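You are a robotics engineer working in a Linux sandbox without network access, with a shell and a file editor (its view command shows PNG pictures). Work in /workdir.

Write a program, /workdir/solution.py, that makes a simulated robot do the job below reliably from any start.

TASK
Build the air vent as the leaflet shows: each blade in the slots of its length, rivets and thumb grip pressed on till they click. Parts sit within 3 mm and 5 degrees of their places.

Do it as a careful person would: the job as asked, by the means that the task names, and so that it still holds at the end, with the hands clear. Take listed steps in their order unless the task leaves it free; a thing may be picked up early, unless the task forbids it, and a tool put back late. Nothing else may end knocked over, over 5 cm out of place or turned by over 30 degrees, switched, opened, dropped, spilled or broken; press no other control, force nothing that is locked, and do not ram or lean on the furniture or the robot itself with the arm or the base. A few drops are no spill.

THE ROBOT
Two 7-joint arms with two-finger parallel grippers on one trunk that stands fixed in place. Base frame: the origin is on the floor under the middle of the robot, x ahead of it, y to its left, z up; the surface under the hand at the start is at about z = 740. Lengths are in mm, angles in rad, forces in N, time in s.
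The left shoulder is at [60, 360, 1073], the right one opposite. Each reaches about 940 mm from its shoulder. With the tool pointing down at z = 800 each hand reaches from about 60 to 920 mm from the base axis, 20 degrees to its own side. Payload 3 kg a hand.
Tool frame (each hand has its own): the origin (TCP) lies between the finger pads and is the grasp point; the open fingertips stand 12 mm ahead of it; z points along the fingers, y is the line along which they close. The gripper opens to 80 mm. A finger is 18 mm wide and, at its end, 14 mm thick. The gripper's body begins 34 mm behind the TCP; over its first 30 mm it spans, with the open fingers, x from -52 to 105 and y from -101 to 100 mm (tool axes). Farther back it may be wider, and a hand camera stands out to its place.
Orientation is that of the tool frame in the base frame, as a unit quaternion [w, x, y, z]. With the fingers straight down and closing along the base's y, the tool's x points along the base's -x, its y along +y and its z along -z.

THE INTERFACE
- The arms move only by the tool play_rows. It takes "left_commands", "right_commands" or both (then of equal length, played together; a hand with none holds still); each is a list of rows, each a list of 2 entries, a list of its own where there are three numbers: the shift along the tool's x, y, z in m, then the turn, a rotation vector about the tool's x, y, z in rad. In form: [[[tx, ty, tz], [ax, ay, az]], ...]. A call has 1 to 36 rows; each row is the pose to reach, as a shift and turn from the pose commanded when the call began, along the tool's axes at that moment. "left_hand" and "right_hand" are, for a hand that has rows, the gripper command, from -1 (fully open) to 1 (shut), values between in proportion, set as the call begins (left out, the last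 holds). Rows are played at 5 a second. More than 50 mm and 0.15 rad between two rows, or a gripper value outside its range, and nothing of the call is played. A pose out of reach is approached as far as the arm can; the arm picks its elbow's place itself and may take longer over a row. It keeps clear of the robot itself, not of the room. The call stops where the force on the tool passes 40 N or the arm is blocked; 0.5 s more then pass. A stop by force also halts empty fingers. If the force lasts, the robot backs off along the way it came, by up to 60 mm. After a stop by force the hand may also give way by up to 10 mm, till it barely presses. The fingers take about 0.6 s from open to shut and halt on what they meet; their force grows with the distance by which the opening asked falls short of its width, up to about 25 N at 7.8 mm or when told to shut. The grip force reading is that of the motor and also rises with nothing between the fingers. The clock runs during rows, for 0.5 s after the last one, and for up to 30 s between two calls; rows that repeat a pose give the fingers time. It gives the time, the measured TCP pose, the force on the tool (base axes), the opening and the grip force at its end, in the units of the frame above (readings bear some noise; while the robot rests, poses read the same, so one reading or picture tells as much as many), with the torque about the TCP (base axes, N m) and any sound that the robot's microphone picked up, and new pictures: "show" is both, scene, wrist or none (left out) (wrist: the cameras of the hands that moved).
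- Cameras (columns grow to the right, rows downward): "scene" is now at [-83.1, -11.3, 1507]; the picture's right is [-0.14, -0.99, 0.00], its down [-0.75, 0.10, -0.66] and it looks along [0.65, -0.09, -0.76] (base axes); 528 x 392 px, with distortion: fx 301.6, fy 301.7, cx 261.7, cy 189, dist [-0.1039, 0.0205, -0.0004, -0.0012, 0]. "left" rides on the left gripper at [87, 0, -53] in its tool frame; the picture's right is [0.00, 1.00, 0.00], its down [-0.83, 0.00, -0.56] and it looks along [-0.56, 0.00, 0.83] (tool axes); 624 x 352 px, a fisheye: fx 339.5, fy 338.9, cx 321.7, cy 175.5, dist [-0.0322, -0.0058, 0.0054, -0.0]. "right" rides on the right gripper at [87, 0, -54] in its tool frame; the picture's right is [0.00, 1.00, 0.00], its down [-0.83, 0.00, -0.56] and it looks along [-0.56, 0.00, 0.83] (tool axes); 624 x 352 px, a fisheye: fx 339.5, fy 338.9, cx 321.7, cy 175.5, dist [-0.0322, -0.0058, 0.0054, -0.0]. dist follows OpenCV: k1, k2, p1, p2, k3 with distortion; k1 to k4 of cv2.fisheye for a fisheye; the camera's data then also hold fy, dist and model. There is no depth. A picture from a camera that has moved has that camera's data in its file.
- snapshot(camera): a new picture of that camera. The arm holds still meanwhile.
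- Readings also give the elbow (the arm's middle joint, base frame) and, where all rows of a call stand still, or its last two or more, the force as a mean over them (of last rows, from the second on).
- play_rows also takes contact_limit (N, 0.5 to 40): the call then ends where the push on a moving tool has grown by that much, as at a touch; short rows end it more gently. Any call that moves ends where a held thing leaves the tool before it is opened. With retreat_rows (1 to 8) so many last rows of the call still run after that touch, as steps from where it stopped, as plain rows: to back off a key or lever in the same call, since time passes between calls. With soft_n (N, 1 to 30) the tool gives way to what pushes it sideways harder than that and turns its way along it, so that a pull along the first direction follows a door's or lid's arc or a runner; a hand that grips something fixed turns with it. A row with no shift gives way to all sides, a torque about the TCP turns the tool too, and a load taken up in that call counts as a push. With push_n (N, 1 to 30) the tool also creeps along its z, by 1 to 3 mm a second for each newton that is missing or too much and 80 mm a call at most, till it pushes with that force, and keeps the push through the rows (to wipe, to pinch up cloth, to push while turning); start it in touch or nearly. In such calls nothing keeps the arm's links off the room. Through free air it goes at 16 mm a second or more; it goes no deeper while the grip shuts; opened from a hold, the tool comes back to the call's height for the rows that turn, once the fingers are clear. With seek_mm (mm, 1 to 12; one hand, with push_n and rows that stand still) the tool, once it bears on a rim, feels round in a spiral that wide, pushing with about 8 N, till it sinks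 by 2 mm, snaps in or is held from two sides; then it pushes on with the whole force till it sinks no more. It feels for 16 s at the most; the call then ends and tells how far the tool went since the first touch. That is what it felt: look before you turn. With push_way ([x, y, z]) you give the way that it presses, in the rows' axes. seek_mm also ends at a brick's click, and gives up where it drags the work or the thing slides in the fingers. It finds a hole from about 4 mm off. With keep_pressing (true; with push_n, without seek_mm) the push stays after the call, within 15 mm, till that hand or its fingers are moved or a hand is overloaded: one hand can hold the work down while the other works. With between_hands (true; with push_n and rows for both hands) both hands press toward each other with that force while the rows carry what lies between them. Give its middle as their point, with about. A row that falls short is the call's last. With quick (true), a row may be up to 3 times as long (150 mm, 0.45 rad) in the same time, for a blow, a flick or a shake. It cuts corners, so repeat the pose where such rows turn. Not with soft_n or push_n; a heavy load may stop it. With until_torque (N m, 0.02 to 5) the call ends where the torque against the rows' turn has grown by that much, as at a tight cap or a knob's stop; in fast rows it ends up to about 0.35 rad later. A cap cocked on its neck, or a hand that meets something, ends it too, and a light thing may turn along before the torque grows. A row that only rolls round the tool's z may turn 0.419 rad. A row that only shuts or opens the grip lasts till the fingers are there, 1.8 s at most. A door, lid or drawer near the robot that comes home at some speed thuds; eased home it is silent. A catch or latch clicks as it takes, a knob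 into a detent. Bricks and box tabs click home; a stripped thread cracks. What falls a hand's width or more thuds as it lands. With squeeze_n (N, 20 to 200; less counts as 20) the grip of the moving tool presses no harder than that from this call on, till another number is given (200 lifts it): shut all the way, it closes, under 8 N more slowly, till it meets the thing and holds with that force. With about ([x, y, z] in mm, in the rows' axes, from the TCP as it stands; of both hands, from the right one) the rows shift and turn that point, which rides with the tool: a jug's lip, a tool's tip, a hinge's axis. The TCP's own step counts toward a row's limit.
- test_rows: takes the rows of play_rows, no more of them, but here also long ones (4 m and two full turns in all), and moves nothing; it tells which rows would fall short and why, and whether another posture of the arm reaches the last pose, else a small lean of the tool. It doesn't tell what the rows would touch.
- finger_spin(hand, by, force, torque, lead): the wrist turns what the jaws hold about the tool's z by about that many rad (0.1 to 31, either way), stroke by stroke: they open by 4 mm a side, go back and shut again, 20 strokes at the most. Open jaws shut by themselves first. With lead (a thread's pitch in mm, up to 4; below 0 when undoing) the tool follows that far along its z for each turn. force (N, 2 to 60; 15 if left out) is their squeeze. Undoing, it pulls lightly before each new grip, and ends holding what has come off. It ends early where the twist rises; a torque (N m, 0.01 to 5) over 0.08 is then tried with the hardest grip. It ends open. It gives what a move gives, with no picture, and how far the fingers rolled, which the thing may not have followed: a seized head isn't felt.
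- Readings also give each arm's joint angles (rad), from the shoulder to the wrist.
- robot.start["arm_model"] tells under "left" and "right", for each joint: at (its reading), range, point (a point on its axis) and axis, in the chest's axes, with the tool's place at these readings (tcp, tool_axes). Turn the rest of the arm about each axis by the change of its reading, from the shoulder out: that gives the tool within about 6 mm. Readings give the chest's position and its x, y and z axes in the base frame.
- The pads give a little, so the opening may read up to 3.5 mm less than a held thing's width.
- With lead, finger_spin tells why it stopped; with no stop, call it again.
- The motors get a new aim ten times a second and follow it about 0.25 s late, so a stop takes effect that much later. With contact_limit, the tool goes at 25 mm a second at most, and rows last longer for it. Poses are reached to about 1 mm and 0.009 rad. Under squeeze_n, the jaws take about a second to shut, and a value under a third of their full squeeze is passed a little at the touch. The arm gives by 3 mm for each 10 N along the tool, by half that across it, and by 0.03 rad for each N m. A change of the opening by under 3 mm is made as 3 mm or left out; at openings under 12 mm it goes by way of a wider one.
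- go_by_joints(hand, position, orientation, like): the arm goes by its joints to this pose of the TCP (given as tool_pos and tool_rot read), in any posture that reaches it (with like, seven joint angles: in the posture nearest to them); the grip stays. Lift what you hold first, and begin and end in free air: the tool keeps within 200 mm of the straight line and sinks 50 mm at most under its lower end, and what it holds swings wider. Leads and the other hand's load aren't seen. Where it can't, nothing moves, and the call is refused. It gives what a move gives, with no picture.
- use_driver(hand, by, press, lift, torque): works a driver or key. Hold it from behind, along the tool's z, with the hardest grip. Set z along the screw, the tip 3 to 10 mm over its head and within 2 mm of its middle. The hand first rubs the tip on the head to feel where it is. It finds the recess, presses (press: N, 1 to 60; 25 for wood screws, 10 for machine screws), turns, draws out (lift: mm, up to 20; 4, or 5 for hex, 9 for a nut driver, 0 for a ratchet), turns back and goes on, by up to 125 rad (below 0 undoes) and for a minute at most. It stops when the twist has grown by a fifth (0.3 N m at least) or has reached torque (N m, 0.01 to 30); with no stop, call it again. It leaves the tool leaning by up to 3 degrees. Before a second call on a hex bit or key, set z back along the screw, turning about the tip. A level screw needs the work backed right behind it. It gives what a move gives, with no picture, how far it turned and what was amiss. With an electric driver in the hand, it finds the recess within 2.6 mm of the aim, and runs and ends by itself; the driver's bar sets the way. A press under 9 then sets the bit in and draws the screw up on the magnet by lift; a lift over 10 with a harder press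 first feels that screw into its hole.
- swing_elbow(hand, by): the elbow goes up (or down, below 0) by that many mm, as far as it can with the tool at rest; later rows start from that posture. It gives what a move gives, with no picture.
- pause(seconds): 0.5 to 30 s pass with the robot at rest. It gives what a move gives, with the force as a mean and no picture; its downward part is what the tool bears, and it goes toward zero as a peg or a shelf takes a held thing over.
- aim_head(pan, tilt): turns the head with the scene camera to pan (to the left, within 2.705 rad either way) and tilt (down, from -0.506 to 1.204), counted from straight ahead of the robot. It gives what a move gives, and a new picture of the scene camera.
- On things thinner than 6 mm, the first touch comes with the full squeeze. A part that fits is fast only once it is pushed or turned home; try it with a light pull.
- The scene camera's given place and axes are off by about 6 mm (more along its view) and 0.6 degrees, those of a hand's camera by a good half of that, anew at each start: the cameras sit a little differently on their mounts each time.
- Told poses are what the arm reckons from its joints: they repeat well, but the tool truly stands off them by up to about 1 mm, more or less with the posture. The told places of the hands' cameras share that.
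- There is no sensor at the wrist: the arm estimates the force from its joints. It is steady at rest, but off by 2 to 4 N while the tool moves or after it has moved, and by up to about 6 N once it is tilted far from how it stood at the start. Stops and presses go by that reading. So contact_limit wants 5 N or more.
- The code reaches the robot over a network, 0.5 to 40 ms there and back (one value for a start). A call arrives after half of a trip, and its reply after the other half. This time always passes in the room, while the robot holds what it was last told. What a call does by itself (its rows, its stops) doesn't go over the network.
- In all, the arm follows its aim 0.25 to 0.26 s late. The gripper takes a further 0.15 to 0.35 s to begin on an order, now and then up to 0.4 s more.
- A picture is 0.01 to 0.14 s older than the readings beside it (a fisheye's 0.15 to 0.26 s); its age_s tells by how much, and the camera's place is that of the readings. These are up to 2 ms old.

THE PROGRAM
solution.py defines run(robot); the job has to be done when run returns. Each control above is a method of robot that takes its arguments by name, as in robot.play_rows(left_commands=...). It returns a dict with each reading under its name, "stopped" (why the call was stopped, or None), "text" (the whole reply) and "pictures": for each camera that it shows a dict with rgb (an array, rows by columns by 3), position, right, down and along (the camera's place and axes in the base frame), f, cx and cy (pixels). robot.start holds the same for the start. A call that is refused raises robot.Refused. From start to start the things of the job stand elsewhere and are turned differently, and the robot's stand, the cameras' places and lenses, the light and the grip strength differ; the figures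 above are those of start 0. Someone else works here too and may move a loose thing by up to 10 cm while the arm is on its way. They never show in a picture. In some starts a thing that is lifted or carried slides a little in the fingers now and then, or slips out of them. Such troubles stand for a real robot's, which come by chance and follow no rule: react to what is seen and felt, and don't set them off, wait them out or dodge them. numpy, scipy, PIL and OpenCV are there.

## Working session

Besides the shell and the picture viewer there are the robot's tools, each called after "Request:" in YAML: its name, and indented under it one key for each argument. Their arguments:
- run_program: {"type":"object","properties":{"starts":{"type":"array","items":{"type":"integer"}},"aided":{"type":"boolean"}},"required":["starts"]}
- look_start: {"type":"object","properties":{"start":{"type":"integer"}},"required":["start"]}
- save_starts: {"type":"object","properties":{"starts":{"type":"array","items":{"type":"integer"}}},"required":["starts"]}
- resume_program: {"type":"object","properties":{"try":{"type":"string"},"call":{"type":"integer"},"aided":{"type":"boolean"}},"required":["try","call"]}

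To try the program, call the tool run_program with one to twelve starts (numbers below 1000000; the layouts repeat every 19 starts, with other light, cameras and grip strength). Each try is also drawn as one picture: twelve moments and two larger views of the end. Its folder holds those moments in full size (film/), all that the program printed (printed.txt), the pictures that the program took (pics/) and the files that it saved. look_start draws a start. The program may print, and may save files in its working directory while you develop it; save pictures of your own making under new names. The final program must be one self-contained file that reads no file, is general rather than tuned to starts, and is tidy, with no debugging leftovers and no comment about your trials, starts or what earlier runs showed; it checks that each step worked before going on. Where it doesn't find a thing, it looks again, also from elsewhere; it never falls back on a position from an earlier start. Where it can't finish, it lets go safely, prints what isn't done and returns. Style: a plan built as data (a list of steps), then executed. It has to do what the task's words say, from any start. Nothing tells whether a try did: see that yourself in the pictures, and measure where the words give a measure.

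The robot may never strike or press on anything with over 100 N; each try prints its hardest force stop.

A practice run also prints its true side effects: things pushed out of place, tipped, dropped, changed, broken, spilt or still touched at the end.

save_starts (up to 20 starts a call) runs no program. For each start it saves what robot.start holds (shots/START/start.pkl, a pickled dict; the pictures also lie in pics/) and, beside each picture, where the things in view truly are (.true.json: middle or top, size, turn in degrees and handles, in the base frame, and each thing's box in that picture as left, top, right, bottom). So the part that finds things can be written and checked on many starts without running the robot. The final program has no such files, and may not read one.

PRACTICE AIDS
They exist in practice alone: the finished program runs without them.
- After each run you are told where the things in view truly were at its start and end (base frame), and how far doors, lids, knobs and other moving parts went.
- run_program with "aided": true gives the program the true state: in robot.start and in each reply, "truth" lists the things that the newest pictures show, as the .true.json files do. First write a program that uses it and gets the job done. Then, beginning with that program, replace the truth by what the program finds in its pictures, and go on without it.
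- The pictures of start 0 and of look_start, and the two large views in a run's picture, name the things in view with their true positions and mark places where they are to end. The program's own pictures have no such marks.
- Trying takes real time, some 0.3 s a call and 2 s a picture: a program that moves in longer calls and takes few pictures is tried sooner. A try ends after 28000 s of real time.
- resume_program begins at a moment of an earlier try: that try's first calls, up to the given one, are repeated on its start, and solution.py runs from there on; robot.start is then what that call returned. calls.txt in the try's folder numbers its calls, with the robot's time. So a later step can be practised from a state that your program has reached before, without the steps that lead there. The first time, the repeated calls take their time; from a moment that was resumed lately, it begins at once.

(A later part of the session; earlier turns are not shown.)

```bash
cd /workdir && cat dev/src/50_hand* dev/src/60_bench*
```

```text
# ---------------------------------------------------------------- the hands

STILL = [[0.0, 0.0, 0.0], [0.0, 0.0, 0.0]]
WIDE_OPEN = 80.0
GIVE = 0.4  # mm by which the arm yields to each newton


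class Hand:
    """One arm with its gripper and camera. aim is the pose last asked for; load and grasp tell what it holds."""

    def __init__(self, robot, side):
        start = robot.start
        self.robot, self.side = robot, side
        self.arm = Arm(start['arm_model'][side], pose(start['chest position'], np.array(start['chest axes']).T))
        self.load = self.grasp = None
        self.clicked = False
        self.bound_for, self.setbacks = None, []
        self.note(start)
        self.aim = self.pose
        self.told_mount = inverse(self.pose) @ self.told_camera(start['pictures'][side])
        self.mount = Guess(self.told_mount, (3, 3, 3, 0.005, 0.005, 0.005))

    @staticmethod
    def told_camera(picture):
        return pose(picture['position'], squared_up(np.array([picture[way] for way in ('right', 'down', 'along')]).T))

    def note(self, reply):
        w, x, y, z = reply[f'{self.side}_tool_rot']
        self.pose = pose(reply[f'{self.side}_tool_pos'], Rotation.from_quat([x, y, z, w]).as_matrix())
        self.joints = np.array(reply[f'{self.side}_joint angles'])
        self.opening = reply[f'{self.side}_width']
        self.force = np.array(reply[f'{self.side}_ft_force'])
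        self.stopped = reply['stopped']
        self.clicked |= any(sound in (reply.get('heard') or '') for sound in ('snap', 'click'))

    def grips(self, width):
        """Whether the shut fingers stand as they do on a thing of that width."""
        return max(1.0, width - 4) < self.opening < width + 1.5

    def check_load(self):
        if self.load and not self.grips(self.grasp.width):
            self.aim = self.pose
            raise Trouble(f'the {self.load.kind.name} is no longer held')

    def strain(self, joints):
        """A cost for postures that are far from the easy one, or like those in which something went wrong."""
        return (0.03 * np.abs(joints - EASY_POSTURE).sum(axis=1) + np.maximum(np.abs(joints[:, 4]) - 1.5, 0)
                + sum(1.5 * (np.abs(joints - setback).max(axis=1) < 0.3) for setback in self.setbacks))

    def blocks(self):
        """The hand with what it holds, in the tool's frame."""
        blocks = hand_blocks(self.opening)
        return Blocks.join([blocks, self.load.kind.blocks.at(self.load.local)]) if self.load else blocks

    def links(self):
        links = self.arm.links(self.joints[None])
        return Blocks(links.poses[0], links.halves, links.radii)

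    def body(self):
        """The whole arm as it stands."""
        return Blocks.join([self.blocks().at(self.pose), self.links()])

    def play(self, poses, **options):
        """Goes through the poses; tells whether it got to the end."""
        for first in range(0, len(poses), 36):
            batch = poses[first:first + 36]
            steps = [step_between(self.aim, goal) for goal in batch]
            rows = [[(step[:3] / 1000).tolist(), step[3:].tolist()] for step in steps]
            self.note(self.robot.play_rows(**{f'{self.side}_commands': rows}, **options))
            self.check_load()
            distance, angle = apart(self.pose, batch[-1])
            if self.stopped or distance > 14 or angle > 0.1:
                on_line = "row's line" in (self.stopped or '')
                self.aim = nearest_on(self.aim, batch[-1], self.pose) if on_line else self.pose
                return False
            self.aim = batch[-1]
        return True

    def move(self, goal, speed=40):
        if not self.play(between(self.aim, goal, speed / 5, 0.06)):
            raise Trouble(f'the {self.side} hand was stopped: {self.stopped or "out of reach"}')

    def feel(self, goal, speed=4.0, limit=6):
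        """Creeps toward the goal; tells whether it met something on the way."""
        return not self.play(between(self.aim, goal, speed / 5, speed / 500), contact_limit=limit)

    def creep(self, goal, speed=10.0):
        """Goes to the goal gently, where nothing should be in the way; a touch counts once it is felt twice."""
        if self.feel(goal, speed) and self.feel(goal, min(speed, 5), 8):
            raise Trouble(f'the {self.side} hand met something unforeseen')

    def push(self, force, rows=1, **options):
        """Pushes straight down with that force; the push stays till ease_off."""
        self.note(self.robot.play_rows(**{f'{self.side}_commands': [STILL] * rows}, push_n=force,
                                       push_way=(-self.pose[2, :3]).tolist(), **options))
        self.aim = pose(-GIVE * self.force) @ self.pose
        self.check_load()

    def ease_off(self):
        self.swing(self.pose, self.joints)

    def press(self):
        """Pushes down, harder each time, till something clicks, and eases off."""
        for force in (16, 24, 30):
            if not self.clicked:
                self.push(force, rows=8)
        self.ease_off()

    def fingers(self, opening):
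        command = float(np.clip(1 - 2 * opening / WIDE_OPEN, -1, 1))
        self.note(self.robot.play_rows(**{f'{self.side}_commands': [STILL], f'{self.side}_hand': command}))
        if self.stopped:
            self.aim = self.pose

    def wait(self, seconds):
        self.note(self.robot.pause(seconds=seconds))

    def swing(self, goal, joints):
        """Goes to the goal by a straight way of the joints, in pieces that the arm takes."""
        tools = self.arm.chain(np.linspace(self.joints, joints, int(np.abs(joints - self.joints).max() / 0.06) + 2))[0]
        places = tools[:, :3, 3]
        if (self.load and np.abs(joints - self.joints).max() > 2.2 or bulge(places) > 150
                or places[:, 2].min() < places[[0, -1], 2].min() - 35):
            halfway = (self.joints + joints) / 2
            self.swing(self.arm.chain(halfway[None])[0][0], halfway)
            return self.swing(goal, joints)
        x, y, z, w = Rotation.from_matrix(goal[:3, :3]).as_quat().tolist()
        try:
            self.note(self.robot.go_by_joints(hand=self.side, position=goal[:3, 3].tolist(), orientation=[w, x, y, z],
                                              like=joints.tolist()))
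            self.aim = self.pose if self.stopped else goal
            arrived = not self.stopped
        except self.robot.Refused:
            stops = [self.aim, *tools[1:-1], goal]
            arrived = self.play([step for a, b in itertools.pairwise(stops) for step in between(a, b, 25, 0.12)])
        self.check_load()
        if not arrived:
            raise Trouble(f'the {self.side} hand was stopped: {self.stopped or "out of reach"}')

    def look(self, others):
        """A view from where the hand stands, once it is at rest; others are the blocks of the other arm."""
        self.wait(0.8)
        picture = self.robot.snapshot(camera=self.side)['pictures'][self.side]
        tool = self.told_camera(picture) @ inverse(self.told_mount)
        return View(picture, tool, self.mount, Blocks.join([finger_blocks(self.opening).grown(0.7).at(tool), *others]))


# ---------------------------------------------------------------- the bench

TRAVEL_GAP = 14.0
HOVER = 45.0


def walls(back, left):
    return Blocks.of(((-200, -1500, TABLE - 60), (1500, 1500, TABLE)), ((back, -1500, TABLE), (back + 99, 1500, 1900)),
                     ((150, left, TABLE), (1500, left + 99, 1900)))


class Bench:
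    """What is known of the table and the things on it, and the arms' ways among them."""

    def __init__(self, robot):
        self.hands = [Hand(robot, side) for side in ('left', 'right')]
        self.room = walls(1500, 1500)
        self.ends = (np.array([160, -1100]), np.array([1300, 900]))
        self.clutter = []
        self.things = []

    def other(self, hand):
        return self.hands[1 - self.hands.index(hand)]

    @property
    def free_hands(self):
        return [hand for hand in self.hands if not hand.load]

    def all(self, kind):
        return [thing for thing in self.things if thing.kind is kind]

    @property
    def frame(self):
        return self.all(FRAME)[0]

    def family(self, thing):
        """The thing and what rides on it."""
        return [thing, *(child for child in self.things if child.base is thing)]

    def lying(self, leave=()):
        """The blocks of everything on the table."""
        return [*self.clutter, *(thing.blocks.grown(4 if thing.kind is LEAFLET else 0) for thing in self.things
                                 if thing not in leave and thing.base not in self.hands)]

    def obstacles(self, leave=()):
        return Blocks.join([self.room, *self.lying(leave)])

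    def gaps(self, hand, joints, tools, more=()):
        """How clear the arm is of the things, the other arm and more blocks in these postures."""
        moving = Blocks.join([hand.blocks().at(tools), hand.arm.links(joints)])
        return moving.gap(Blocks.join([self.obstacles(), self.other(hand).body().grown(3), *more]))

    def way_is_clear(self, hand, start, end):
        """Whether the straight way of the joints is clear; near its ends it may be as close to things as they are."""
        shares = np.linspace(0, 1, int(np.abs(end - start).max() / 0.03) + 3)
        joints = start + shares[:, None] * (end - start)
        tools = hand.arm.chain(joints)[0]
        if bulge(tools[:, :3, 3]) > 200:
            return False
        gaps = self.gaps(hand, joints, tools)
        needed = np.minimum(gaps[0] - 1 + 40 * shares, gaps[-1] - 1 + 40 * (1 - shares))
        return bool(gaps[-1] > 2 and np.all(gaps >= np.minimum(TRAVEL_GAP, needed)))

    def route(self, hand, goal, joints):
        """Stops (pose, joints) on a clear way to the goal."""
        if self.way_is_clear(hand, hand.joints, joints):
            return [(goal, joints)]
        if self.gaps(hand, joints[None], goal[None])[0] < 2:
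            return None
        inward = [np.r_[unit(hand.arm.shoulder[:2] - end[:2, 3]), 0] for end in (hand.pose, goal)]
        stops = np.array([*(lifted(pose(way * back) @ end, up) for end, way in zip((hand.pose, goal), inward)
                            for up, back in ((35, 0), (20, 90), (100, 60), (200, 130), (300, 0))),
                          *(tool_pose((x, y * hand.arm.shoulder[1], z), 0)
                            for x, y, z in ((450, 0.5, 880), (480, 0.7, 1020), (520, 0.2, 980))), self.parking(hand)])
        postures, room = hand.arm.solve(stops)
        nearby, reached = hand.arm.follow(stops[:10], np.repeat([hand.joints, joints], 5, axis=0), rounds=12)
        nodes = [(hand.pose, hand.joints), *zip(stops[room > 0], postures[room > 0]),
                 *zip(stops[:10][reached], nearby[reached]), (goal, joints)]
        queue, visited = [(0.0, (0,))], set()
        while queue:
            length, path = heapq.heappop(queue)
            last = path[-1]
            if last in visited or len(path) > 1 and not self.way_is_clear(hand, nodes[path[-2]][1], nodes[last][1]):
                continue
            if last == len(nodes) - 1:
                return [nodes[k] for k in path[1:]]
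            visited.add(last)
            for k, (_, posture) in enumerate(nodes):
                heapq.heappush(queue, (length + 0.2 + np.linalg.norm((posture - nodes[last][1])[:6]), (*path, k)))
        return None

    def travel(self, hand, goal, joints=None, patient=True):
        """Takes the hand to the goal; if patient, the other arm first gets out of the way where it has to."""
        if joints is None:
            (joints,), (room,) = hand.arm.solve([goal])
            if room < 0:
                raise Trouble(f'a pose is out of reach of the {hand.side} arm')
        hand.bound_for = joints
        stops = self.route(hand, goal, joints)
        if stops is None and patient and not self.other(hand).load:
            self.park(self.other(hand), patient=False)
            stops = self.route(hand, goal, joints)
        if stops is None:
            raise Trouble(f'the {hand.side} arm has no clear way')
        for stop in stops:
            hand.swing(*stop)

    @staticmethod
    def parking(hand):
        return tool_pose((430, hand.arm.shoulder[1], 1220), 0)

    def parked(self, hand):
        return apart(hand.pose, self.parking(hand))[0] < 10

    def park(self, hand, patient=True):
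        if not hand.load and not self.parked(hand):
            self.travel(hand, self.parking(hand), patient=patient)

    def approach(self, hand, tool, joints):
        """Takes the hand over the tool pose, with the other arm clear of the way down."""
        above = lifted(tool, HOVER)
        arm = Blocks.join([hand.blocks().at(above), hand.arm.links(joints[None])])
        if min(arm.at(shift(z=-down)).gap(self.other(hand).body()).min() for down in (0, HOVER)) < 25:
            self.park(self.other(hand))
        self.travel(hand, above, joints)
```

```bash
cd /workdir && cat dev/src/65_eyes*
```

```text
# ---------------------------------------------------------------- finding and measuring things

LOOSE = ((RAIL, 2), (GRIP, 1), (RIVET, 4))
IN_FINGERS = (1.5, 0.15, 0.7, 0.003, 0.7, 0.003)
ARM_ERROR = (1, 1, 1, 0.003, 0.003, 0.003)
IN_SEAT = (0.5, 0.3, 0.2, 0.01, 0.002, 0.004)
SEEN = 0.45


def levelled(place, like):
    """place, but as high and as level as the pose like."""
    spin = place[:3, :3] @ like[:3, :3].T
    return flat(*place[:2, 3], like[2, 3], heading(spin[:, 0])) @ pose(axes=like[:3, :3])


class Eyes:
    """Looks through the hands' cameras and keeps the bench's things where they are seen."""

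    def __init__(self, bench):
        self.bench = bench

    # -- taking views

    def look(self, hand):
        other = self.bench.other(hand)
        return hand.look([hand_blocks(other.opening).at(other.pose), other.links()])

    def viewpoints(self, hand, points, distance, pitch=-0.3, unlike=(), along=None, holder=None):
        """Costs, poses and postures from which the hand's camera sees the points, the best first.

        unlike lists views to differ from, along is a line to look along either way, and holder is a hand that is
        to come down with its load meanwhile.
        """
        bench, other = self.bench, self.bench.other(hand)
        ways = np.array(list(itertools.product(np.arange(16) * np.pi / 8, (-0.55, -0.3, 0, 0.25, 0.5), (1, 1.25, 1.6))))
        tools = np.array([viewing_pose(points.mean(axis=0), distance * far, yaw, tilt) for yaw, tilt, far in ways])
        joints, room = hand.arm.solve(tools)
        cameras = tools @ CAMERA_MOUNT
        cost = (np.abs(ways[:, 1] - pitch) + 2 * (ways[:, 2] - 1) + 0.08 * np.abs(joints - hand.joints).sum(axis=1)
                + 2 * np.maximum(0.3 - room, 0) + hand.strain(joints) / 2)
        for view in unlike:
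            cost += 1.5 * np.maximum(tools[:, :3, 1] @ view.tool.pose[:3, 1], 0)
        if along is not None:
            cost += 3 * (1 - np.abs(cameras[:, :3, 2] @ along))
        swept = [holder.body().at(shift(z=-HOVER)).grown(3)] if holder else []
        screens = Blocks.join([*(thing.blocks for thing in bench.all(LEAFLET)), HAND_BODY.at(other.pose), other.links(),
                               *([HAND_BODY.at(lifted(holder.pose, -HOVER / 2))] if holder else [])])
        options = []
        for k in np.nonzero((room > 0.05) & (bench.gaps(hand, joints, tools, swept) > TRAVEL_GAP + 2))[0]:
            hidden = screens.hide(cameras[k, :3, 3], points).mean()
            if hidden < 0.5:
                options.append((cost[k] + 4 * hidden, tools[k], joints[k]))
        return sorted(options, key=lambda option: option[0])

    def post(self, hands, points, distance, **wishes):
        """Sends the best placed of the hands to where it sees the points, and gives that hand."""
        options = [(*option, hand) for hand in hands for option in self.viewpoints(hand, points, distance, **wishes)[:4]]
        for _, tool, joints, hand in sorted(options, key=lambda option: option[0]):
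            if self.bench.route(hand, tool, joints):
                self.bench.travel(hand, tool, joints)
                if hand.opening < WIDE_OPEN - 5:
                    hand.fingers(WIDE_OPEN)
                return hand
        return None

    def views_of(self, target, distance, count, hands=None, pitch=-0.3):
        """Views of a place from different sides."""
        hands = hands or self.bench.free_hands
        nearest = min(hands, key=lambda hand: np.linalg.norm(hand.arm.shoulder - target))
        if np.linalg.norm(self.bench.other(nearest).pose[:3, 3] - target) < 350:
            self.bench.park(self.bench.other(nearest))
        points, views = target + 12 * np.array([X + Z, Z - X, Y + Z, Z - Y]), []
        for _ in range(count):
            hand = (self.post([nearest], points, distance, pitch=pitch, unlike=views)
                    or self.post(hands, points, 1.5 * distance, pitch=pitch, unlike=views))
            if not hand:
                raise Trouble('there is no place to look from')
            views.append(self.look(hand))
        return views

    def watcher(self, holder):
        """Posts the other hand where it sees the holder's load from the side; gives it, if there is such a place."""
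        load = holder.load
        points = carry(lifted(load.pose, -HOVER / 2), load.kind.outline.points[::len(load.kind.outline.points) // 25])
        return self.post([self.bench.other(holder)], points, 160 + 0.6 * load.kind.size, pitch=0.25,
                         along=holder.pose[:3, 1], holder=holder)

    def overview(self):
        """Views of the whole table."""
        views = []
        for hand in self.bench.free_hands:
            self.bench.park(self.bench.other(hand))
            for x, y, z, pitch in ((470, 0.8, 1080, 0.05), (450, 0.8, 1060, -0.4), (520, 0.15, 1060, -0.3)):
                try:
                    self.bench.travel(hand, tool_pose((x, y * hand.arm.shoulder[1], z), 0, pitch))
                except Trouble:
                    continue
                views.append(self.look(hand))
        return views

    # -- fitting things to views

    def sightings(self, thing, chain, views):
        bench = self.bench
        others = [*bench.lying([thing]), *(hand.load.blocks for hand in bench.hands if hand.load not in (None, thing))]
        screens = [Blocks.join(others)] if others else []
        return [Sighting(view, thing.kind.outline, chain, thing.kind.blocks, [view.screens, *screens]) for view in views]

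    def refine(self, thing, views, reach):
        """Fits a lying thing to the views, within reach of where it is thought to be; gives its sightings."""
        swing = min(1.4 * reach / thing.kind.size, 0.6)
        guess = Guess(thing.pose, (reach, reach, 0.25, 0.001, 0.001, swing))
        sightings = self.sightings(thing, (guess,), views)
        nearest = min(np.linalg.norm(view.camera[:3, 3] - guess.pose[:3, 3]) for view in views)
        step = max(reach / 8, nearest / 260)
        scan(sightings, guess, spots(reach, step), spots(reach, step), [0], [0], [0], spots(swing, step / thing.kind.size))
        fit(sightings, [guess])
        if thing.kind.slender:
            fit_ends(sightings, guess, 5 * reach)
        thing.put(levelled(guess.pose, guess.prior), thing.base)
        return sightings

    def spot(self, thing, views, places, reach):
        """Puts the thing at whichever of the places the views bear out best; tells whether they do."""
        before, results = thing.pose, []
        for place in [thing.least_turned(place) for place in places]:
            thing.put(place, thing.base)
            sightings = self.refine(thing, views, reach)
            results.append((merit(sightings), support(sightings), thing.pose))
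        _, share, place = max(results, key=lambda result: result[0])
        thing.put(place if share > SEEN else before, thing.base)
        return share > SEEN

    def plan(self, views, leave=(), middle=None, reach=0, cell=2.5):
        """A plan of the table, or of a part of it, with the known things covered."""
        bench = self.bench
        low, high = bench.ends
        if middle is not None:
            low, high = np.maximum(low, middle[:2] - reach), np.minimum(high, middle[:2] + reach)
        screens = [*(thing.blocks.grown(6) for thing in bench.all(LEAFLET)),
                   *(hand.load.blocks for hand in bench.hands if hand.load)]
        plan = Plan(views, low, high, cell, Blocks.join(screens) if screens else None)
        for blocks in bench.lying(leave):
            plan.cover(blocks.grown(4))
        return plan

    def groove(self, grip, place, view):
        """What the view shows of the underside of the thumb grip at that place: above 0 a groove, below 0 none."""
        points = carry(place, np.stack(np.meshgrid(spots(10, 1), spots(5.5, 0.25), [-8], indexing='ij'), axis=-1)[:, :, 0])
        eye, screens = view.camera[:3, 3], Blocks.join([view.screens, *self.bench.lying([grip])])
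        if unit(place[:3, 3] - eye) @ place[:3, 2] < 0.35 or screens.hide(eye, points[::5, ::4].reshape(-1, 3)).any():
            return 0.0
        shades = view.sample(view.smooth, view.pixels(points))[..., 0].mean(axis=0)
        banks = np.minimum(np.maximum.accumulate(shades), np.maximum.accumulate(shades[::-1])[::-1])
        return min((banks - shades).max() / shades.mean(), 0.25) - 0.06

    def find_groove(self, grip, views):
        """Tells the thumb grip's underside from its top, with more views if need be."""
        for looks_left in (2, 1, 0):
            below, above = (sum(self.groove(grip, grip.pose @ side, view) for view in views)
                            for side in (np.eye(4), UPSIDE_DOWN))
            if abs(below - above) > 0.1 or not looks_left:
                break
            hand = self.post(self.bench.free_hands, grip.blocks.corners()[0], 150, pitch=0.1, along=grip.pose[:3, 2],
                             unlike=views[-1:] if looks_left < 2 else ())
            views = [*views, self.look(hand)] if hand else views
        if above > below:
            grip.put(grip.pose @ UPSIDE_DOWN, None)
            self.refine(grip, views, 2)

    def inspect(self, thing):
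        """Looks closely where the thing is thought to be, for any way that it may lie; tells whether it is there."""
        kind, middle = thing.kind, thing.pose[:3, 3]
        views = self.views_of(middle, 140 + kind.size, 3 if kind is GRIP else 2, pitch=0 if kind is GRIP else -0.3)
        plan = self.plan(views, self.bench.family(thing), middle, kind.size + 45, 1.0 if kind.size < 30 else 2.5)
        finds = [plan.find(kind, rest) for rest in kind.rests]
        places = [place for score, place in finds if score > max(0.25, max(score for score, _ in finds) - 0.25)]
        if kind not in (FRAME, RACK, RAIL, RIVET):
            places += [pose(place[:3, 3]) @ HALF_TURN @ pose(axes=place[:3, :3]) for place in places]
        before = thing.pose
        thing.sure = self.spot(thing, views, [before, *places], 3 + kind.size / 20)
        if thing.sure and apart(before, thing.pose)[0] > 5:
            thing.put(thing.pose, None)
        if thing.sure and kind is GRIP:
            self.find_groove(thing, views)
        for other in self.bench.things:
            if other is not thing and other.base is None and other.kind is not LEAFLET and other.blocks.gap(thing.blocks) < 30:
                self.spot(other, views, [other.pose], 6)
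        return thing.sure

    def locate(self, thing):
        """Finds a lying thing: where it was, else round about, else anywhere on the table."""
        before, base = thing.pose, thing.base
        if self.inspect(thing):
            return
        for reach in (130 + thing.kind.size, 2000):
            views = self.overview() if reach > 1000 else self.views_of(before[:3, 3], 330, 2)
            doubtful = [other for other in self.bench.all(thing.kind) if not other.sure]
            plan = self.plan(views, [*self.bench.family(thing), *doubtful], before[:3, 3], reach)
            for _ in range(3):
                score, place = max((plan.find(thing.kind, rest) for rest in thing.kind.rests), key=lambda find: find[0])
                if score < 0.3:
                    break
                thing.put(thing.least_turned(place), None)
                if self.inspect(thing):
                    return
                thing.put(before, base)
                plan.cover(thing.kind.blocks.at(place).grown(8))
        raise Trouble(f'the {thing.kind.name} is nowhere to be seen')

    def fit_load(self, holder, tool, views):
        """A guess at how the holder's load lies in its fingers, with its sightings; tool is the guess at the hand."""
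        load, size = holder.load, holder.load.kind.size
        local = Guess(inverse(holder.grasp.tool), np.divide(IN_FINGERS, (1, 1, 1, 1, size, 1)))
        sightings = self.sightings(load, (tool, local), views)
        if any(view.chain[1] is not holder.mount for view in views):
            search(sightings, local, spots(8, 1.1), [0], spots(9, 1.1), [0], spots(min(0.6, 18 / size), 1.2 / size), [0])
            if load.kind.slender:
                fit_ends(sightings, local, 25)
            holder.grasp = replace(holder.grasp, tool=inverse(local.prior))
        return local, sightings

    @staticmethod
    def note_load(load, local, sightings):
        load.sure = support(sightings) > SEEN
        if not load.sure:
            raise Trouble(f'the {load.kind.name} does not show in the fingers as it should')
        load.local = local.pose

    def fit_frame(self, views):
        """A guess at the frame, with its sightings."""
        frame = self.bench.frame
        frame.sure = self.spot(frame, views, [frame.pose], 4.5)
        if not frame.sure:
            raise Trouble('the frame is not where it was')
        guess = Guess(frame.pose, (3, 3, 1, 0.003, 0.003, 0.03))
        sightings = self.sightings(frame, (guess,), views)
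        fit(sightings, [guess, *(view.tool for view in views[1:])], (2.5, 1.5))
        return guess, sightings

    def gauge_load(self, holder, views):
        """The pose of the holder's load, as the other hand sees it in its views."""
        tool = Guess(holder.pose, ARM_ERROR)
        local, sightings = self.fit_load(holder, tool, views)
        fit(sightings, [local, tool])
        self.note_load(holder.load, local, sightings)
        return tool.pose @ local.pose

    def gauge_seat(self, holder, watcher, anchor, first):
        """Gives the pose of the anchor, which is the frame or a part in it, and measures the holder's load.

        The load has to show the first time; later it may be lost against a background of its own colour.
        """
        views = [self.look(hand) for hand in (holder, watcher) if hand]
        frame, sightings = self.fit_frame(views)
        local, held = self.fit_load(holder, views[0].tool, views)
        chain = (frame,)
        if anchor.base:
            chain += (Guess(anchor.local), Guess(np.eye(4), IN_SEAT))
            sightings += self.sightings(anchor, chain, views)
        fit(sightings + held, [*chain, local, *(view.tool for view in views[1:])])
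        if first or support(held) > SEEN:
            self.note_load(holder.load, local, held)
        return placed(chain)

    def misfit(self, part, seat, views):
        """How far a part that was let go is from its seat in the frame; it is put where it is seen."""
        frame, _ = self.fit_frame(views)
        lever = max(part.kind.size, 50)
        offset = Guess(np.eye(4), (0.4, 0.4, 0.5, 0.02, 0.4 / lever, 0.005))
        seen = self.sightings(part, (frame, Guess(seat), offset), views)
        search(seen, offset, spots(0.5, 0.5), spots(0.5, 0.5), np.arange(0, 10, 0.7), [0], spots(6, 1) / lever, [0])
        if support(seen) < SEEN:
            return np.inf
        part.local = seat @ offset.pose
        corners = part.kind.blocks.corners().reshape(-1, 3)
        return np.linalg.norm(carry(offset.pose, corners) - corners, axis=1).max()

    # -- getting to know the table

    def chart_room(self, views):
        """Finds the walls and the leaflets."""
        bench = self.bench
        low, high = Plan(views, (160, -1100), (1300, 900), 5).table_ends()
        bench.room, bench.ends = walls(*(high - 8)), (low + 6, high - 10)
        plan = Plan(views, *bench.ends, 4)
        bench.things = [thing for thing in bench.things if thing.kind is not LEAFLET]
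        foot, before = Blocks.of(((4, -208, 0), (24, 208, 0))), Blocks.of(((-14, -228, 0), (6, 228, 0)))
        for _ in range(2):
            score, place = plan.match('pale', foot, before, spots(0.25, 0.02))
            if score > 0.6:
                guess = Guess(place @ LEAFLET.rests[0], (FREE, FREE, 1, FIRM, FIRM, FREE))
                sightings = [Sighting(view, LEAFLET.outline, (guess,), screens=[view.screens]) for view in views]
                scan(sightings, guess, spots(8, 1.5), spots(24, 2), [0], [0], [0], spots(0.02, 0.01))
                fit(sightings, [guess], (5, 3, 2))
                bench.things.append(Thing(LEAFLET, guess.pose))
                plan.cover(LEAFLET.blocks.at(guess.pose).grown(10))

    def chart(self, plan, wanted):
        """Adds the best finds of the plan till there are so many things of each kind."""
        for kind, count in wanted:
            while len(self.bench.all(kind)) < count:
                score, place = plan.find(kind, kind.rests[0])
                if score < 0.4:
                    break
                self.bench.things.append(Thing(kind, place))
                plan.cover(kind.blocks.at(place).grown(40 if kind is RACK else 8))

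    def calibrate(self, hand, views):
        """Finds how the camera truly sits, from the hand's open fingers and, if that is known, the frame."""
        fingers = finger_outline(hand.opening)
        offset, told = Guess(np.eye(4), (FREE,) * 6), Guess(hand.told_mount)
        hand.mount.pose = told.pose
        scan([Sighting(view, fingers.at(inverse(told.pose)), (view.tool, told, offset)) for view in views[:2]], offset,
             spots(7, 0.6), spots(7, 0.6), spots(13, 1.0), [0], [0], [0])
        hand.mount.pose = told.pose @ inverse(offset.pose)
        sightings, free = [Sighting(view, fingers, (view.tool,)) for view in views], [hand.mount]
        for frame in self.bench.all(FRAME):
            self.refine(frame, views, 9)
            guess = Guess(frame.pose, (FREE, FREE, 0.3, FIRM, FIRM, FREE))
            sightings += self.sightings(frame, (guess,), views)
            free += [guess, *(view.tool for view in views)]
        fit(sightings, free, (5, 3.5, 2.5, 1.5, 1.5))
        return support(sightings)

    def survey(self):
        """Calibrates the cameras and charts the room and the things."""
        bench = self.bench
        bench.things, bench.clutter = [thing for thing in bench.things if thing.kind is LEAFLET], []
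        views = self.overview()
        for hand in bench.hands:
            self.calibrate(hand, [view for view in views if view.chain[1] is hand.mount])
        self.chart_room(views)
        self.chart(self.plan(views, cell=4), ((FRAME, 1), (RACK, 1), (STAND, 1)))
        if not bench.all(FRAME):
            raise Trouble('the frame is nowhere to be seen')
        for hand in bench.hands[::-1]:
            bench.park(bench.other(hand))
            if self.calibrate(hand, self.views_of(bench.frame.pose[:3, 3], 240, 3, [hand])) < 0.6:
                raise Trouble(f'the {hand.side} camera\'s pictures do not fit the frame')
        bench.frame.sure = True
        self.chart_room(views)
        bench.things = [thing for thing in bench.things if thing.kind in (LEAFLET, FRAME)]
        plan = self.plan(views)
        self.chart(plan, ((RACK, 1), (STAND, 1)))
        bench.clutter = plan.clutter()
        for blocks in bench.clutter:
            plan.cover(blocks.grown(5))
        self.chart(plan, LOOSE)
        if not bench.all(RACK):
            raise Trouble('the blade rack is nowhere to be seen')

    def sort_blades(self):
        """Tells the blades in the rack apart by where their ends show."""
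        (rack,), kinds = self.bench.all(RACK), list(BLADES.values())
        self.bench.things = [thing for thing in self.bench.things if thing.kind not in kinds]
        blades = [Thing(kinds[-1], shift(0, row, 18), rack, sure=True) for row in RACK_ROWS]
        self.bench.things += blades
        views = self.views_of(rack.pose[:3, 3], 220, 4)
        rack.sure = self.spot(rack, views, [rack.pose], 7)
        if not rack.sure:
            self.locate(rack)
            raise Trouble('the blade rack was not where it had been')
        scores = np.zeros((len(blades), len(kinds)))
        for (i, blade), (k, kind) in itertools.product(enumerate(blades), enumerate(kinds)):
            ends = kind.outline.only((np.abs(kind.outline.points[:, 0]) > kind.size - 11.5))
            guess = Guess(blade.local, (3, 1, 1, FIRM, FIRM, FIRM))
            sightings = [Sighting(seen.view, ends, (Guess(rack.pose), guess), kind.blocks, seen.screens)
                         for seen in self.sightings(blade, (), views)]
            scores[i, k] = scan(sightings, guess, spots(2, 0.5), spots(0.8, 0.4), [0], [0], [0], [0])
        for i, k in zip(*linear_sum_assignment(-scores)):
            blades[i].kind = kinds[k]
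        self.scores = scores
        if sum(kinds[row.argmax()] is blade.kind for row, blade in zip(scores, blades)) < len(blades) - 1:
            raise Trouble('the blades\' lengths do not show clearly')
```

```bash
cd /workdir && cat dev/src/70_ways*
```

```text
# ---------------------------------------------------------------- choosing grasps

LETTING_GO = 3.1   # how much wider than a part the fingers need to open to leave it
LEAST_GAP = 2.5    # between the arm and anything that it works beside
CLEARANCE = 1.5    # of a load over the table that it is to be laid on
PULL = 45.0        # how far a part is drawn over the table at a time
HANDOVER_COST, PUT_DOWN_COST = 3.0, 9.0


@dataclass(eq=False)
class Hold:
    """A way for a hand to have a thing at some place; joints is the arm's posture on the way there."""
    cost: float
    hand: Hand
    grasp: Grasp
    tool: np.ndarray
    joints: np.ndarray


def cheapest(options):
    return min(options, key=lambda option: option.cost, default=None)


def present_grasp(hand):
    return replace(hand.grasp, tool=inverse(hand.load.local), cost=0.0)


def holds(bench, hand, thing, place, grasps, spare=None, margin=LEAST_GAP):
    """The ways in which the hand can come down to have the thing at that place by one of the grasps."""
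    return reaches(bench, hand, thing, [(grasp, place @ twin @ grasp.tool) for grasp in grasps
                                        for twin in thing.kind.twins], spare, margin)


def reaches(bench, hand, thing, pairs, spare=None, margin=LEAST_GAP):
    """Holds for those pairs of grasp and tool pose that the hand can come down to."""
    pairs = [(grasp, tool) for grasp, tool in pairs if tool[2, 2] < -0.6 and abs(tool[2, 1]) < 0.45]
    obstacles = bench.obstacles(bench.family(thing))
    pairs = [(grasp, tool) for grasp, tool in pairs
             if finger_blocks(grasp.width + (grasp.spare if spare is None else spare)).at(tool).gap(obstacles, 1) > 0]
    if not pairs:
        return []
    tools = np.array([tool for _, tool in pairs])
    low, room = hand.arm.solve(tools)
    high, reached = hand.arm.follow(lifted(tools, HOVER), low)
    room = np.minimum(room, hand.arm.room(high))
    gaps = np.minimum(*(Blocks.join([HAND_BODY.at(lifted(tools, up)), hand.arm.links(joints)]).gap(obstacles)
                        for up, joints in ((0, low), (HOVER, high))))
    costs = 3 * np.maximum(0.35 - room, 0) + 0.06 * np.maximum(20 - gaps, 0) + 3 * np.abs(tools[:, 2, 1])
    costs += 0.8 * np.maximum(6 - gaps, 0) + hand.strain(high)
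    return [Hold(grasp.cost + costs[k], hand, grasp, tool, high[k])
            for k, (grasp, tool) in enumerate(pairs) if reached[k] and room[k] > 0.06 and gaps[k] > margin]


@functools.lru_cache(maxsize=2000)
def meetings(kind, given, taken):
    """Costs and tool poses, in the thing's frame, by which a second hand can take it while the first still has it."""
    def sweep(tools, blocks):
        return Blocks.join([blocks.at(tools @ shift(z=-back)) for back in (0, 8, 20, HOVER)])

    tools = np.array([twin @ taken.tool for twin in kind.twins])
    fingers = [Blocks.join([finger_blocks(grasp.width), finger_blocks(grasp.width + grasp.spare)])
               for grasp in (given, taken)]
    gaps = []
    for first, second in itertools.product((fingers[0], HAND_BODY), (fingers[1], HAND_BODY)):
        gap = np.minimum(sweep(tools, second).gap(first.at(given.tool)), second.at(tools).gap(sweep(given.tool, first)))
        gaps.append(gap / (6.0 if HAND_BODY in (first, second) else 1.5))
    gaps = np.min(gaps, axis=0)
    skew = np.abs(tools[:, :3, 1] @ given.tool[:3, 1])
    return [(2 / gap + 0.3 * (1 - parallel), tool) for gap, parallel, tool in zip(gaps, skew, tools) if gap > 1]


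def handovers(kind, given, finals):
    """Costs, grasps and tool poses for taking a thing from the other hand, so that one of the final holds follows."""
    best = {hold.grasp: hold.cost for hold in sorted(finals, key=lambda hold: -hold.cost)}
    return sorted(((HANDOVER_COST + best[grasp] + cost, grasp, tool) for grasp in best
                   for cost, tool in meetings(kind, given, grasp)), key=lambda option: option[0])


def best_pick(bench, thing, finals):
    """The hold to pick the thing up by: best one that fits its seat, else one to hand it over or move it by."""
    picks = [hold for hand in bench.free_hands for hold in holds(bench, hand, thing, thing.pose, thing.kind.grasps)]
    for pick in picks:
        pick.cost += min((hold.cost for hold in finals[pick.hand] if hold.grasp is pick.grasp), default=PUT_DOWN_COST)
    if picks and cheapest(picks).cost > HANDOVER_COST + 1:
        for pick in picks:
            if pick.cost > PUT_DOWN_COST:
                onward = handovers(thing.kind, pick.grasp, finals[bench.other(pick.hand)])
                pick.cost += min(onward[0][0] - PUT_DOWN_COST, -0.5) if onward else 0
    return cheapest(picks)


def hooks(thing, side):
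    """Grasps and tool poses that set the shut fingertips on the table just beyond the thing, along the x of side."""
    pairs = []
    for yaw, tilt, offset in itertools.product(np.arange(4) * np.pi / 2, STEEP_TILTS, (0, -6, 6)):
        tool = tool_pose((0, offset, 0), yaw, tilt)
        tool = lifted(tool, 2 - finger_blocks(0).at(tool).corners()[..., 2].min())
        tools = side @ np.array([shift(x) for x in np.arange(0, thing.kind.size + 40, 1.5)]) @ tool
        touching = np.nonzero(finger_blocks(0).at(tools).gap(thing.blocks, 4) < 3.5)[0]
        if len(touching) and touching[-1] + 1 < len(tools):
            cost = abs(tilt) + abs(np.sin(yaw)) / 2 + abs(offset) / 10
            pairs.append((Grasp(np.eye(4), 0, 0, cost), tools[touching[-1] + 1]))
    return pairs


def tongs(thing):
    """Grasps and tool poses that catch the thing askew or near its edge, which is good enough to draw it along."""
    pairs = []
    for grasp, twin in itertools.product(thing.kind.grasps, thing.kind.twins):
        tool = thing.pose @ twin @ grasp.tool
        if tool[2, 2] < -0.6 and abs(tool[2, 1]) < 0.1 and finger_blocks(0).at(tool).corners()[..., 2].min() > TABLE + 1:
            for skew, offset in itertools.product((0, -0.2, 0.2, -0.4, 0.4), (0, -7, 7)):
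                loose = replace(grasp, spare=grasp.spare + 20 * abs(skew), cost=grasp.cost / 2 + abs(skew) + abs(offset) / 10)
                place = tool[:3, 3] + offset * np.cross(tool[:3, 1], Z)
                pairs.append((loose, pose(place) @ turn(Z, skew) @ pose(axes=tool[:3, :3])))
    return pairs


def best_pull(bench, thing):
    """A hold on the thing or behind it, and the way by which the fingers can draw it into the open from there."""
    place, others = thing.pose, Blocks.join(bench.lying([thing]))
    level = heading(min(place[:3, :3].T, key=lambda axis: abs(axis[2])))
    sides = []
    for yaw in np.linspace(0, 2 * np.pi, 16 if thing.kind.size < 30 else 4, endpoint=False):
        side = flat(*place[:2, 3], TABLE, level + yaw)
        stages = np.array([pose(-share * PULL * side[:3, 0]) for share in (0.1, 0.4, 0.7, 1)])
        gaps = thing.blocks.at(stages).gap(others, 100)
        if gaps.min() > min(3, thing.blocks.gap(others) - 1):
            sides.append((np.linalg.norm((stages[-1] @ place)[:2, 3] - (480, 0)) - gaps[-1], side, stages))
    catches = [hold for hand in bench.free_hands for hold in reaches(bench, hand, thing, tongs(thing))]
    for _, side, stages in sorted(sides, key=lambda option: option[0]):
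        options = catches + [hold for hand in bench.free_hands for hold in reaches(bench, hand, thing, hooks(thing, side))]
        options = [hold for hold in options
                   if finger_blocks(hold.grasp.width).at(stages @ hold.tool).gap(others, 2).min() > 1]
        for hold in sorted(options, key=lambda option: option.cost)[:12]:
            if reaches(bench, hold.hand, thing, [(hold.grasp, stages[-1] @ hold.tool)]):
                return hold, stages[-1][:3, 3]
    return None


def free_spots(bench, span):
    """Places before the robot, up to span to either side, the roomiest first; each with its gap to the nearest thing."""
    places = np.array([shift(x, y, TABLE + 8) for x in range(360, 661, 50) for y in range(-span, span + 1, 50)])
    inside = np.all((places[:, :2, 3] > bench.ends[0] + 110) & (places[:, :2, 3] < bench.ends[1] - 110), axis=1)
    room = Blocks.of(((0, 0, 0), (0, 0, 0))).at(places).gap(Blocks.join(bench.lying()), 130)
    order = np.argsort(np.linalg.norm(places[:, :2, 3] - (480, 0), axis=1) / 8 - room)
    return [(places[k, :2, 3], room[k]) for k in order if inside[k]]


def meeting_place(bench, giver, options):
    """Where to hand the giver's load over, low over free table: the giver's hold, and the taker's on the load."""
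    taker, given, obstacles = bench.other(giver), inverse(giver.load.local), bench.obstacles()
    hands = (giver, taker, taker, giver)
    ways = list(itertools.product(free_spots(bench, 250)[:10], (0, -0.45, 0.45, -0.9, 0.9)))
    best = (np.inf, None)
    for rank, ((_, grasp, taken), height) in enumerate(itertools.product(options[:6], (805, 835, 870, 920))):
        if best[0] < 1 + 0.3 * rank:
            break
        across = unit(taken[:3, 2] - given[:3, 2])
        up = unit(np.cross(across, np.cross(-given[:3, 2] - taken[:3, 2] + 0.05 * given[:3, 0], across)))
        between_hands = pose(given[:3, 3], np.array([np.cross(across, up), across, up]).T)
        places = np.array([flat(*spot, height, yaw + np.pi * (giver.side == 'right')) for (spot, _), yaw in ways])
        places = places @ inverse(between_hands)
        tools = [places @ given, places @ taken, places @ taken @ shift(z=-HOVER), places @ given @ shift(z=-HOVER)]
        blocks = (giver.blocks(), hand_blocks(grasp.width + grasp.spare), hand_blocks(WIDE_OPEN), hand_blocks(40))
        gaps = np.min([body.at(tool).gap(obstacles) for body, tool in zip(blocks, tools)], axis=0)
        if gaps.max() < TRAVEL_GAP + 2:
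            continue
        (giving, _), (taking, _) = solved = giver.arm.solve(tools[0]), taker.arm.solve(tools[1])
        backed = taker.arm.follow(tools[2], taking), giver.arm.follow(tools[3], giving)
        room = np.min([*(room for _, room in solved),
                       *(hand.arm.room(joints) * reached for hand, (joints, reached) in zip(hands[2:], backed))], axis=0)
        links = [hand.arm.links(joints) for hand, (joints, _) in zip(hands, (*solved, *backed))]
        gaps = np.min([gaps, *(link.gap(obstacles) for link in links), links[1].gap(HAND_BODY.at(tools[0])),
                       links[0].gap(Blocks.join([links[1], HAND_BODY.at(tools[1])]))], axis=0)
        costs = np.array([0.2 * abs(yaw) + 1 - free / 130 for (_, free), yaw in ways]) + 0.1 * rank
        costs += 3 * np.maximum(0.4 - room, 0) + giver.strain(giving) + taker.strain(taking)
        costs[(gaps < TRAVEL_GAP + 2) | (room < 0.12)] = np.inf
        k = costs.argmin()
        if costs[k] < best[0]:
            best = costs[k], (Hold(0, giver, giver.grasp, tools[0][k], giving[k]),
                              Hold(0, taker, grasp, taken, backed[0][0][k]))
    return best[1]


def resting_place(bench, hand, finals):
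    """A hold by which the hand can lay its load down so that it can be taken up in a better way."""
    load, grasp = hand.load, present_grasp(hand)
    held, best = load.local, None
    hand.load = None
    for spot, _ in free_spots(bench, 350)[:8]:
        for rest, yaw in itertools.product(load.kind.rests, np.arange(8) * np.pi / 4):
            load.put(flat(*spot, 0, yaw) @ rest, None)
            if load.blocks.gap(Blocks.join(bench.lying([load]))) < 25:
                continue
            hold = cheapest(holds(bench, hand, load, lifted(load.pose, CLEARANCE), [grasp]))
            pick = hold and best_pick(bench, load, finals)
            if pick and pick.cost + hold.cost < (best.cost if best else PUT_DOWN_COST):
                best = Hold(pick.cost + hold.cost, hand, grasp, hold.tool, hold.joints)
        if best:
            break
    hand.load, load.local, load.base = load, held, hand
    return best


def any_resting_place(bench, hand):
    """A hold by which the hand can set its load on free table as it hangs in the fingers."""
    for spot, _ in free_spots(bench, 350):
        for yaw in (0, np.pi / 2, -np.pi / 2):
            tool = tool_pose((*spot, 0), yaw)
            tool = lifted(tool, TABLE + CLEARANCE - hand.blocks().at(tool).corners()[..., 2].min())
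            if hold := cheapest(holds(bench, hand, hand.load, tool @ hand.load.local, [present_grasp(hand)])):
                if hand.load.kind.blocks.at(tool @ hand.load.local).gap(Blocks.join(bench.lying())) > 10:
                    return hold
    raise Trouble(f'there is no room to lay the {hand.load.kind.name} down')
```

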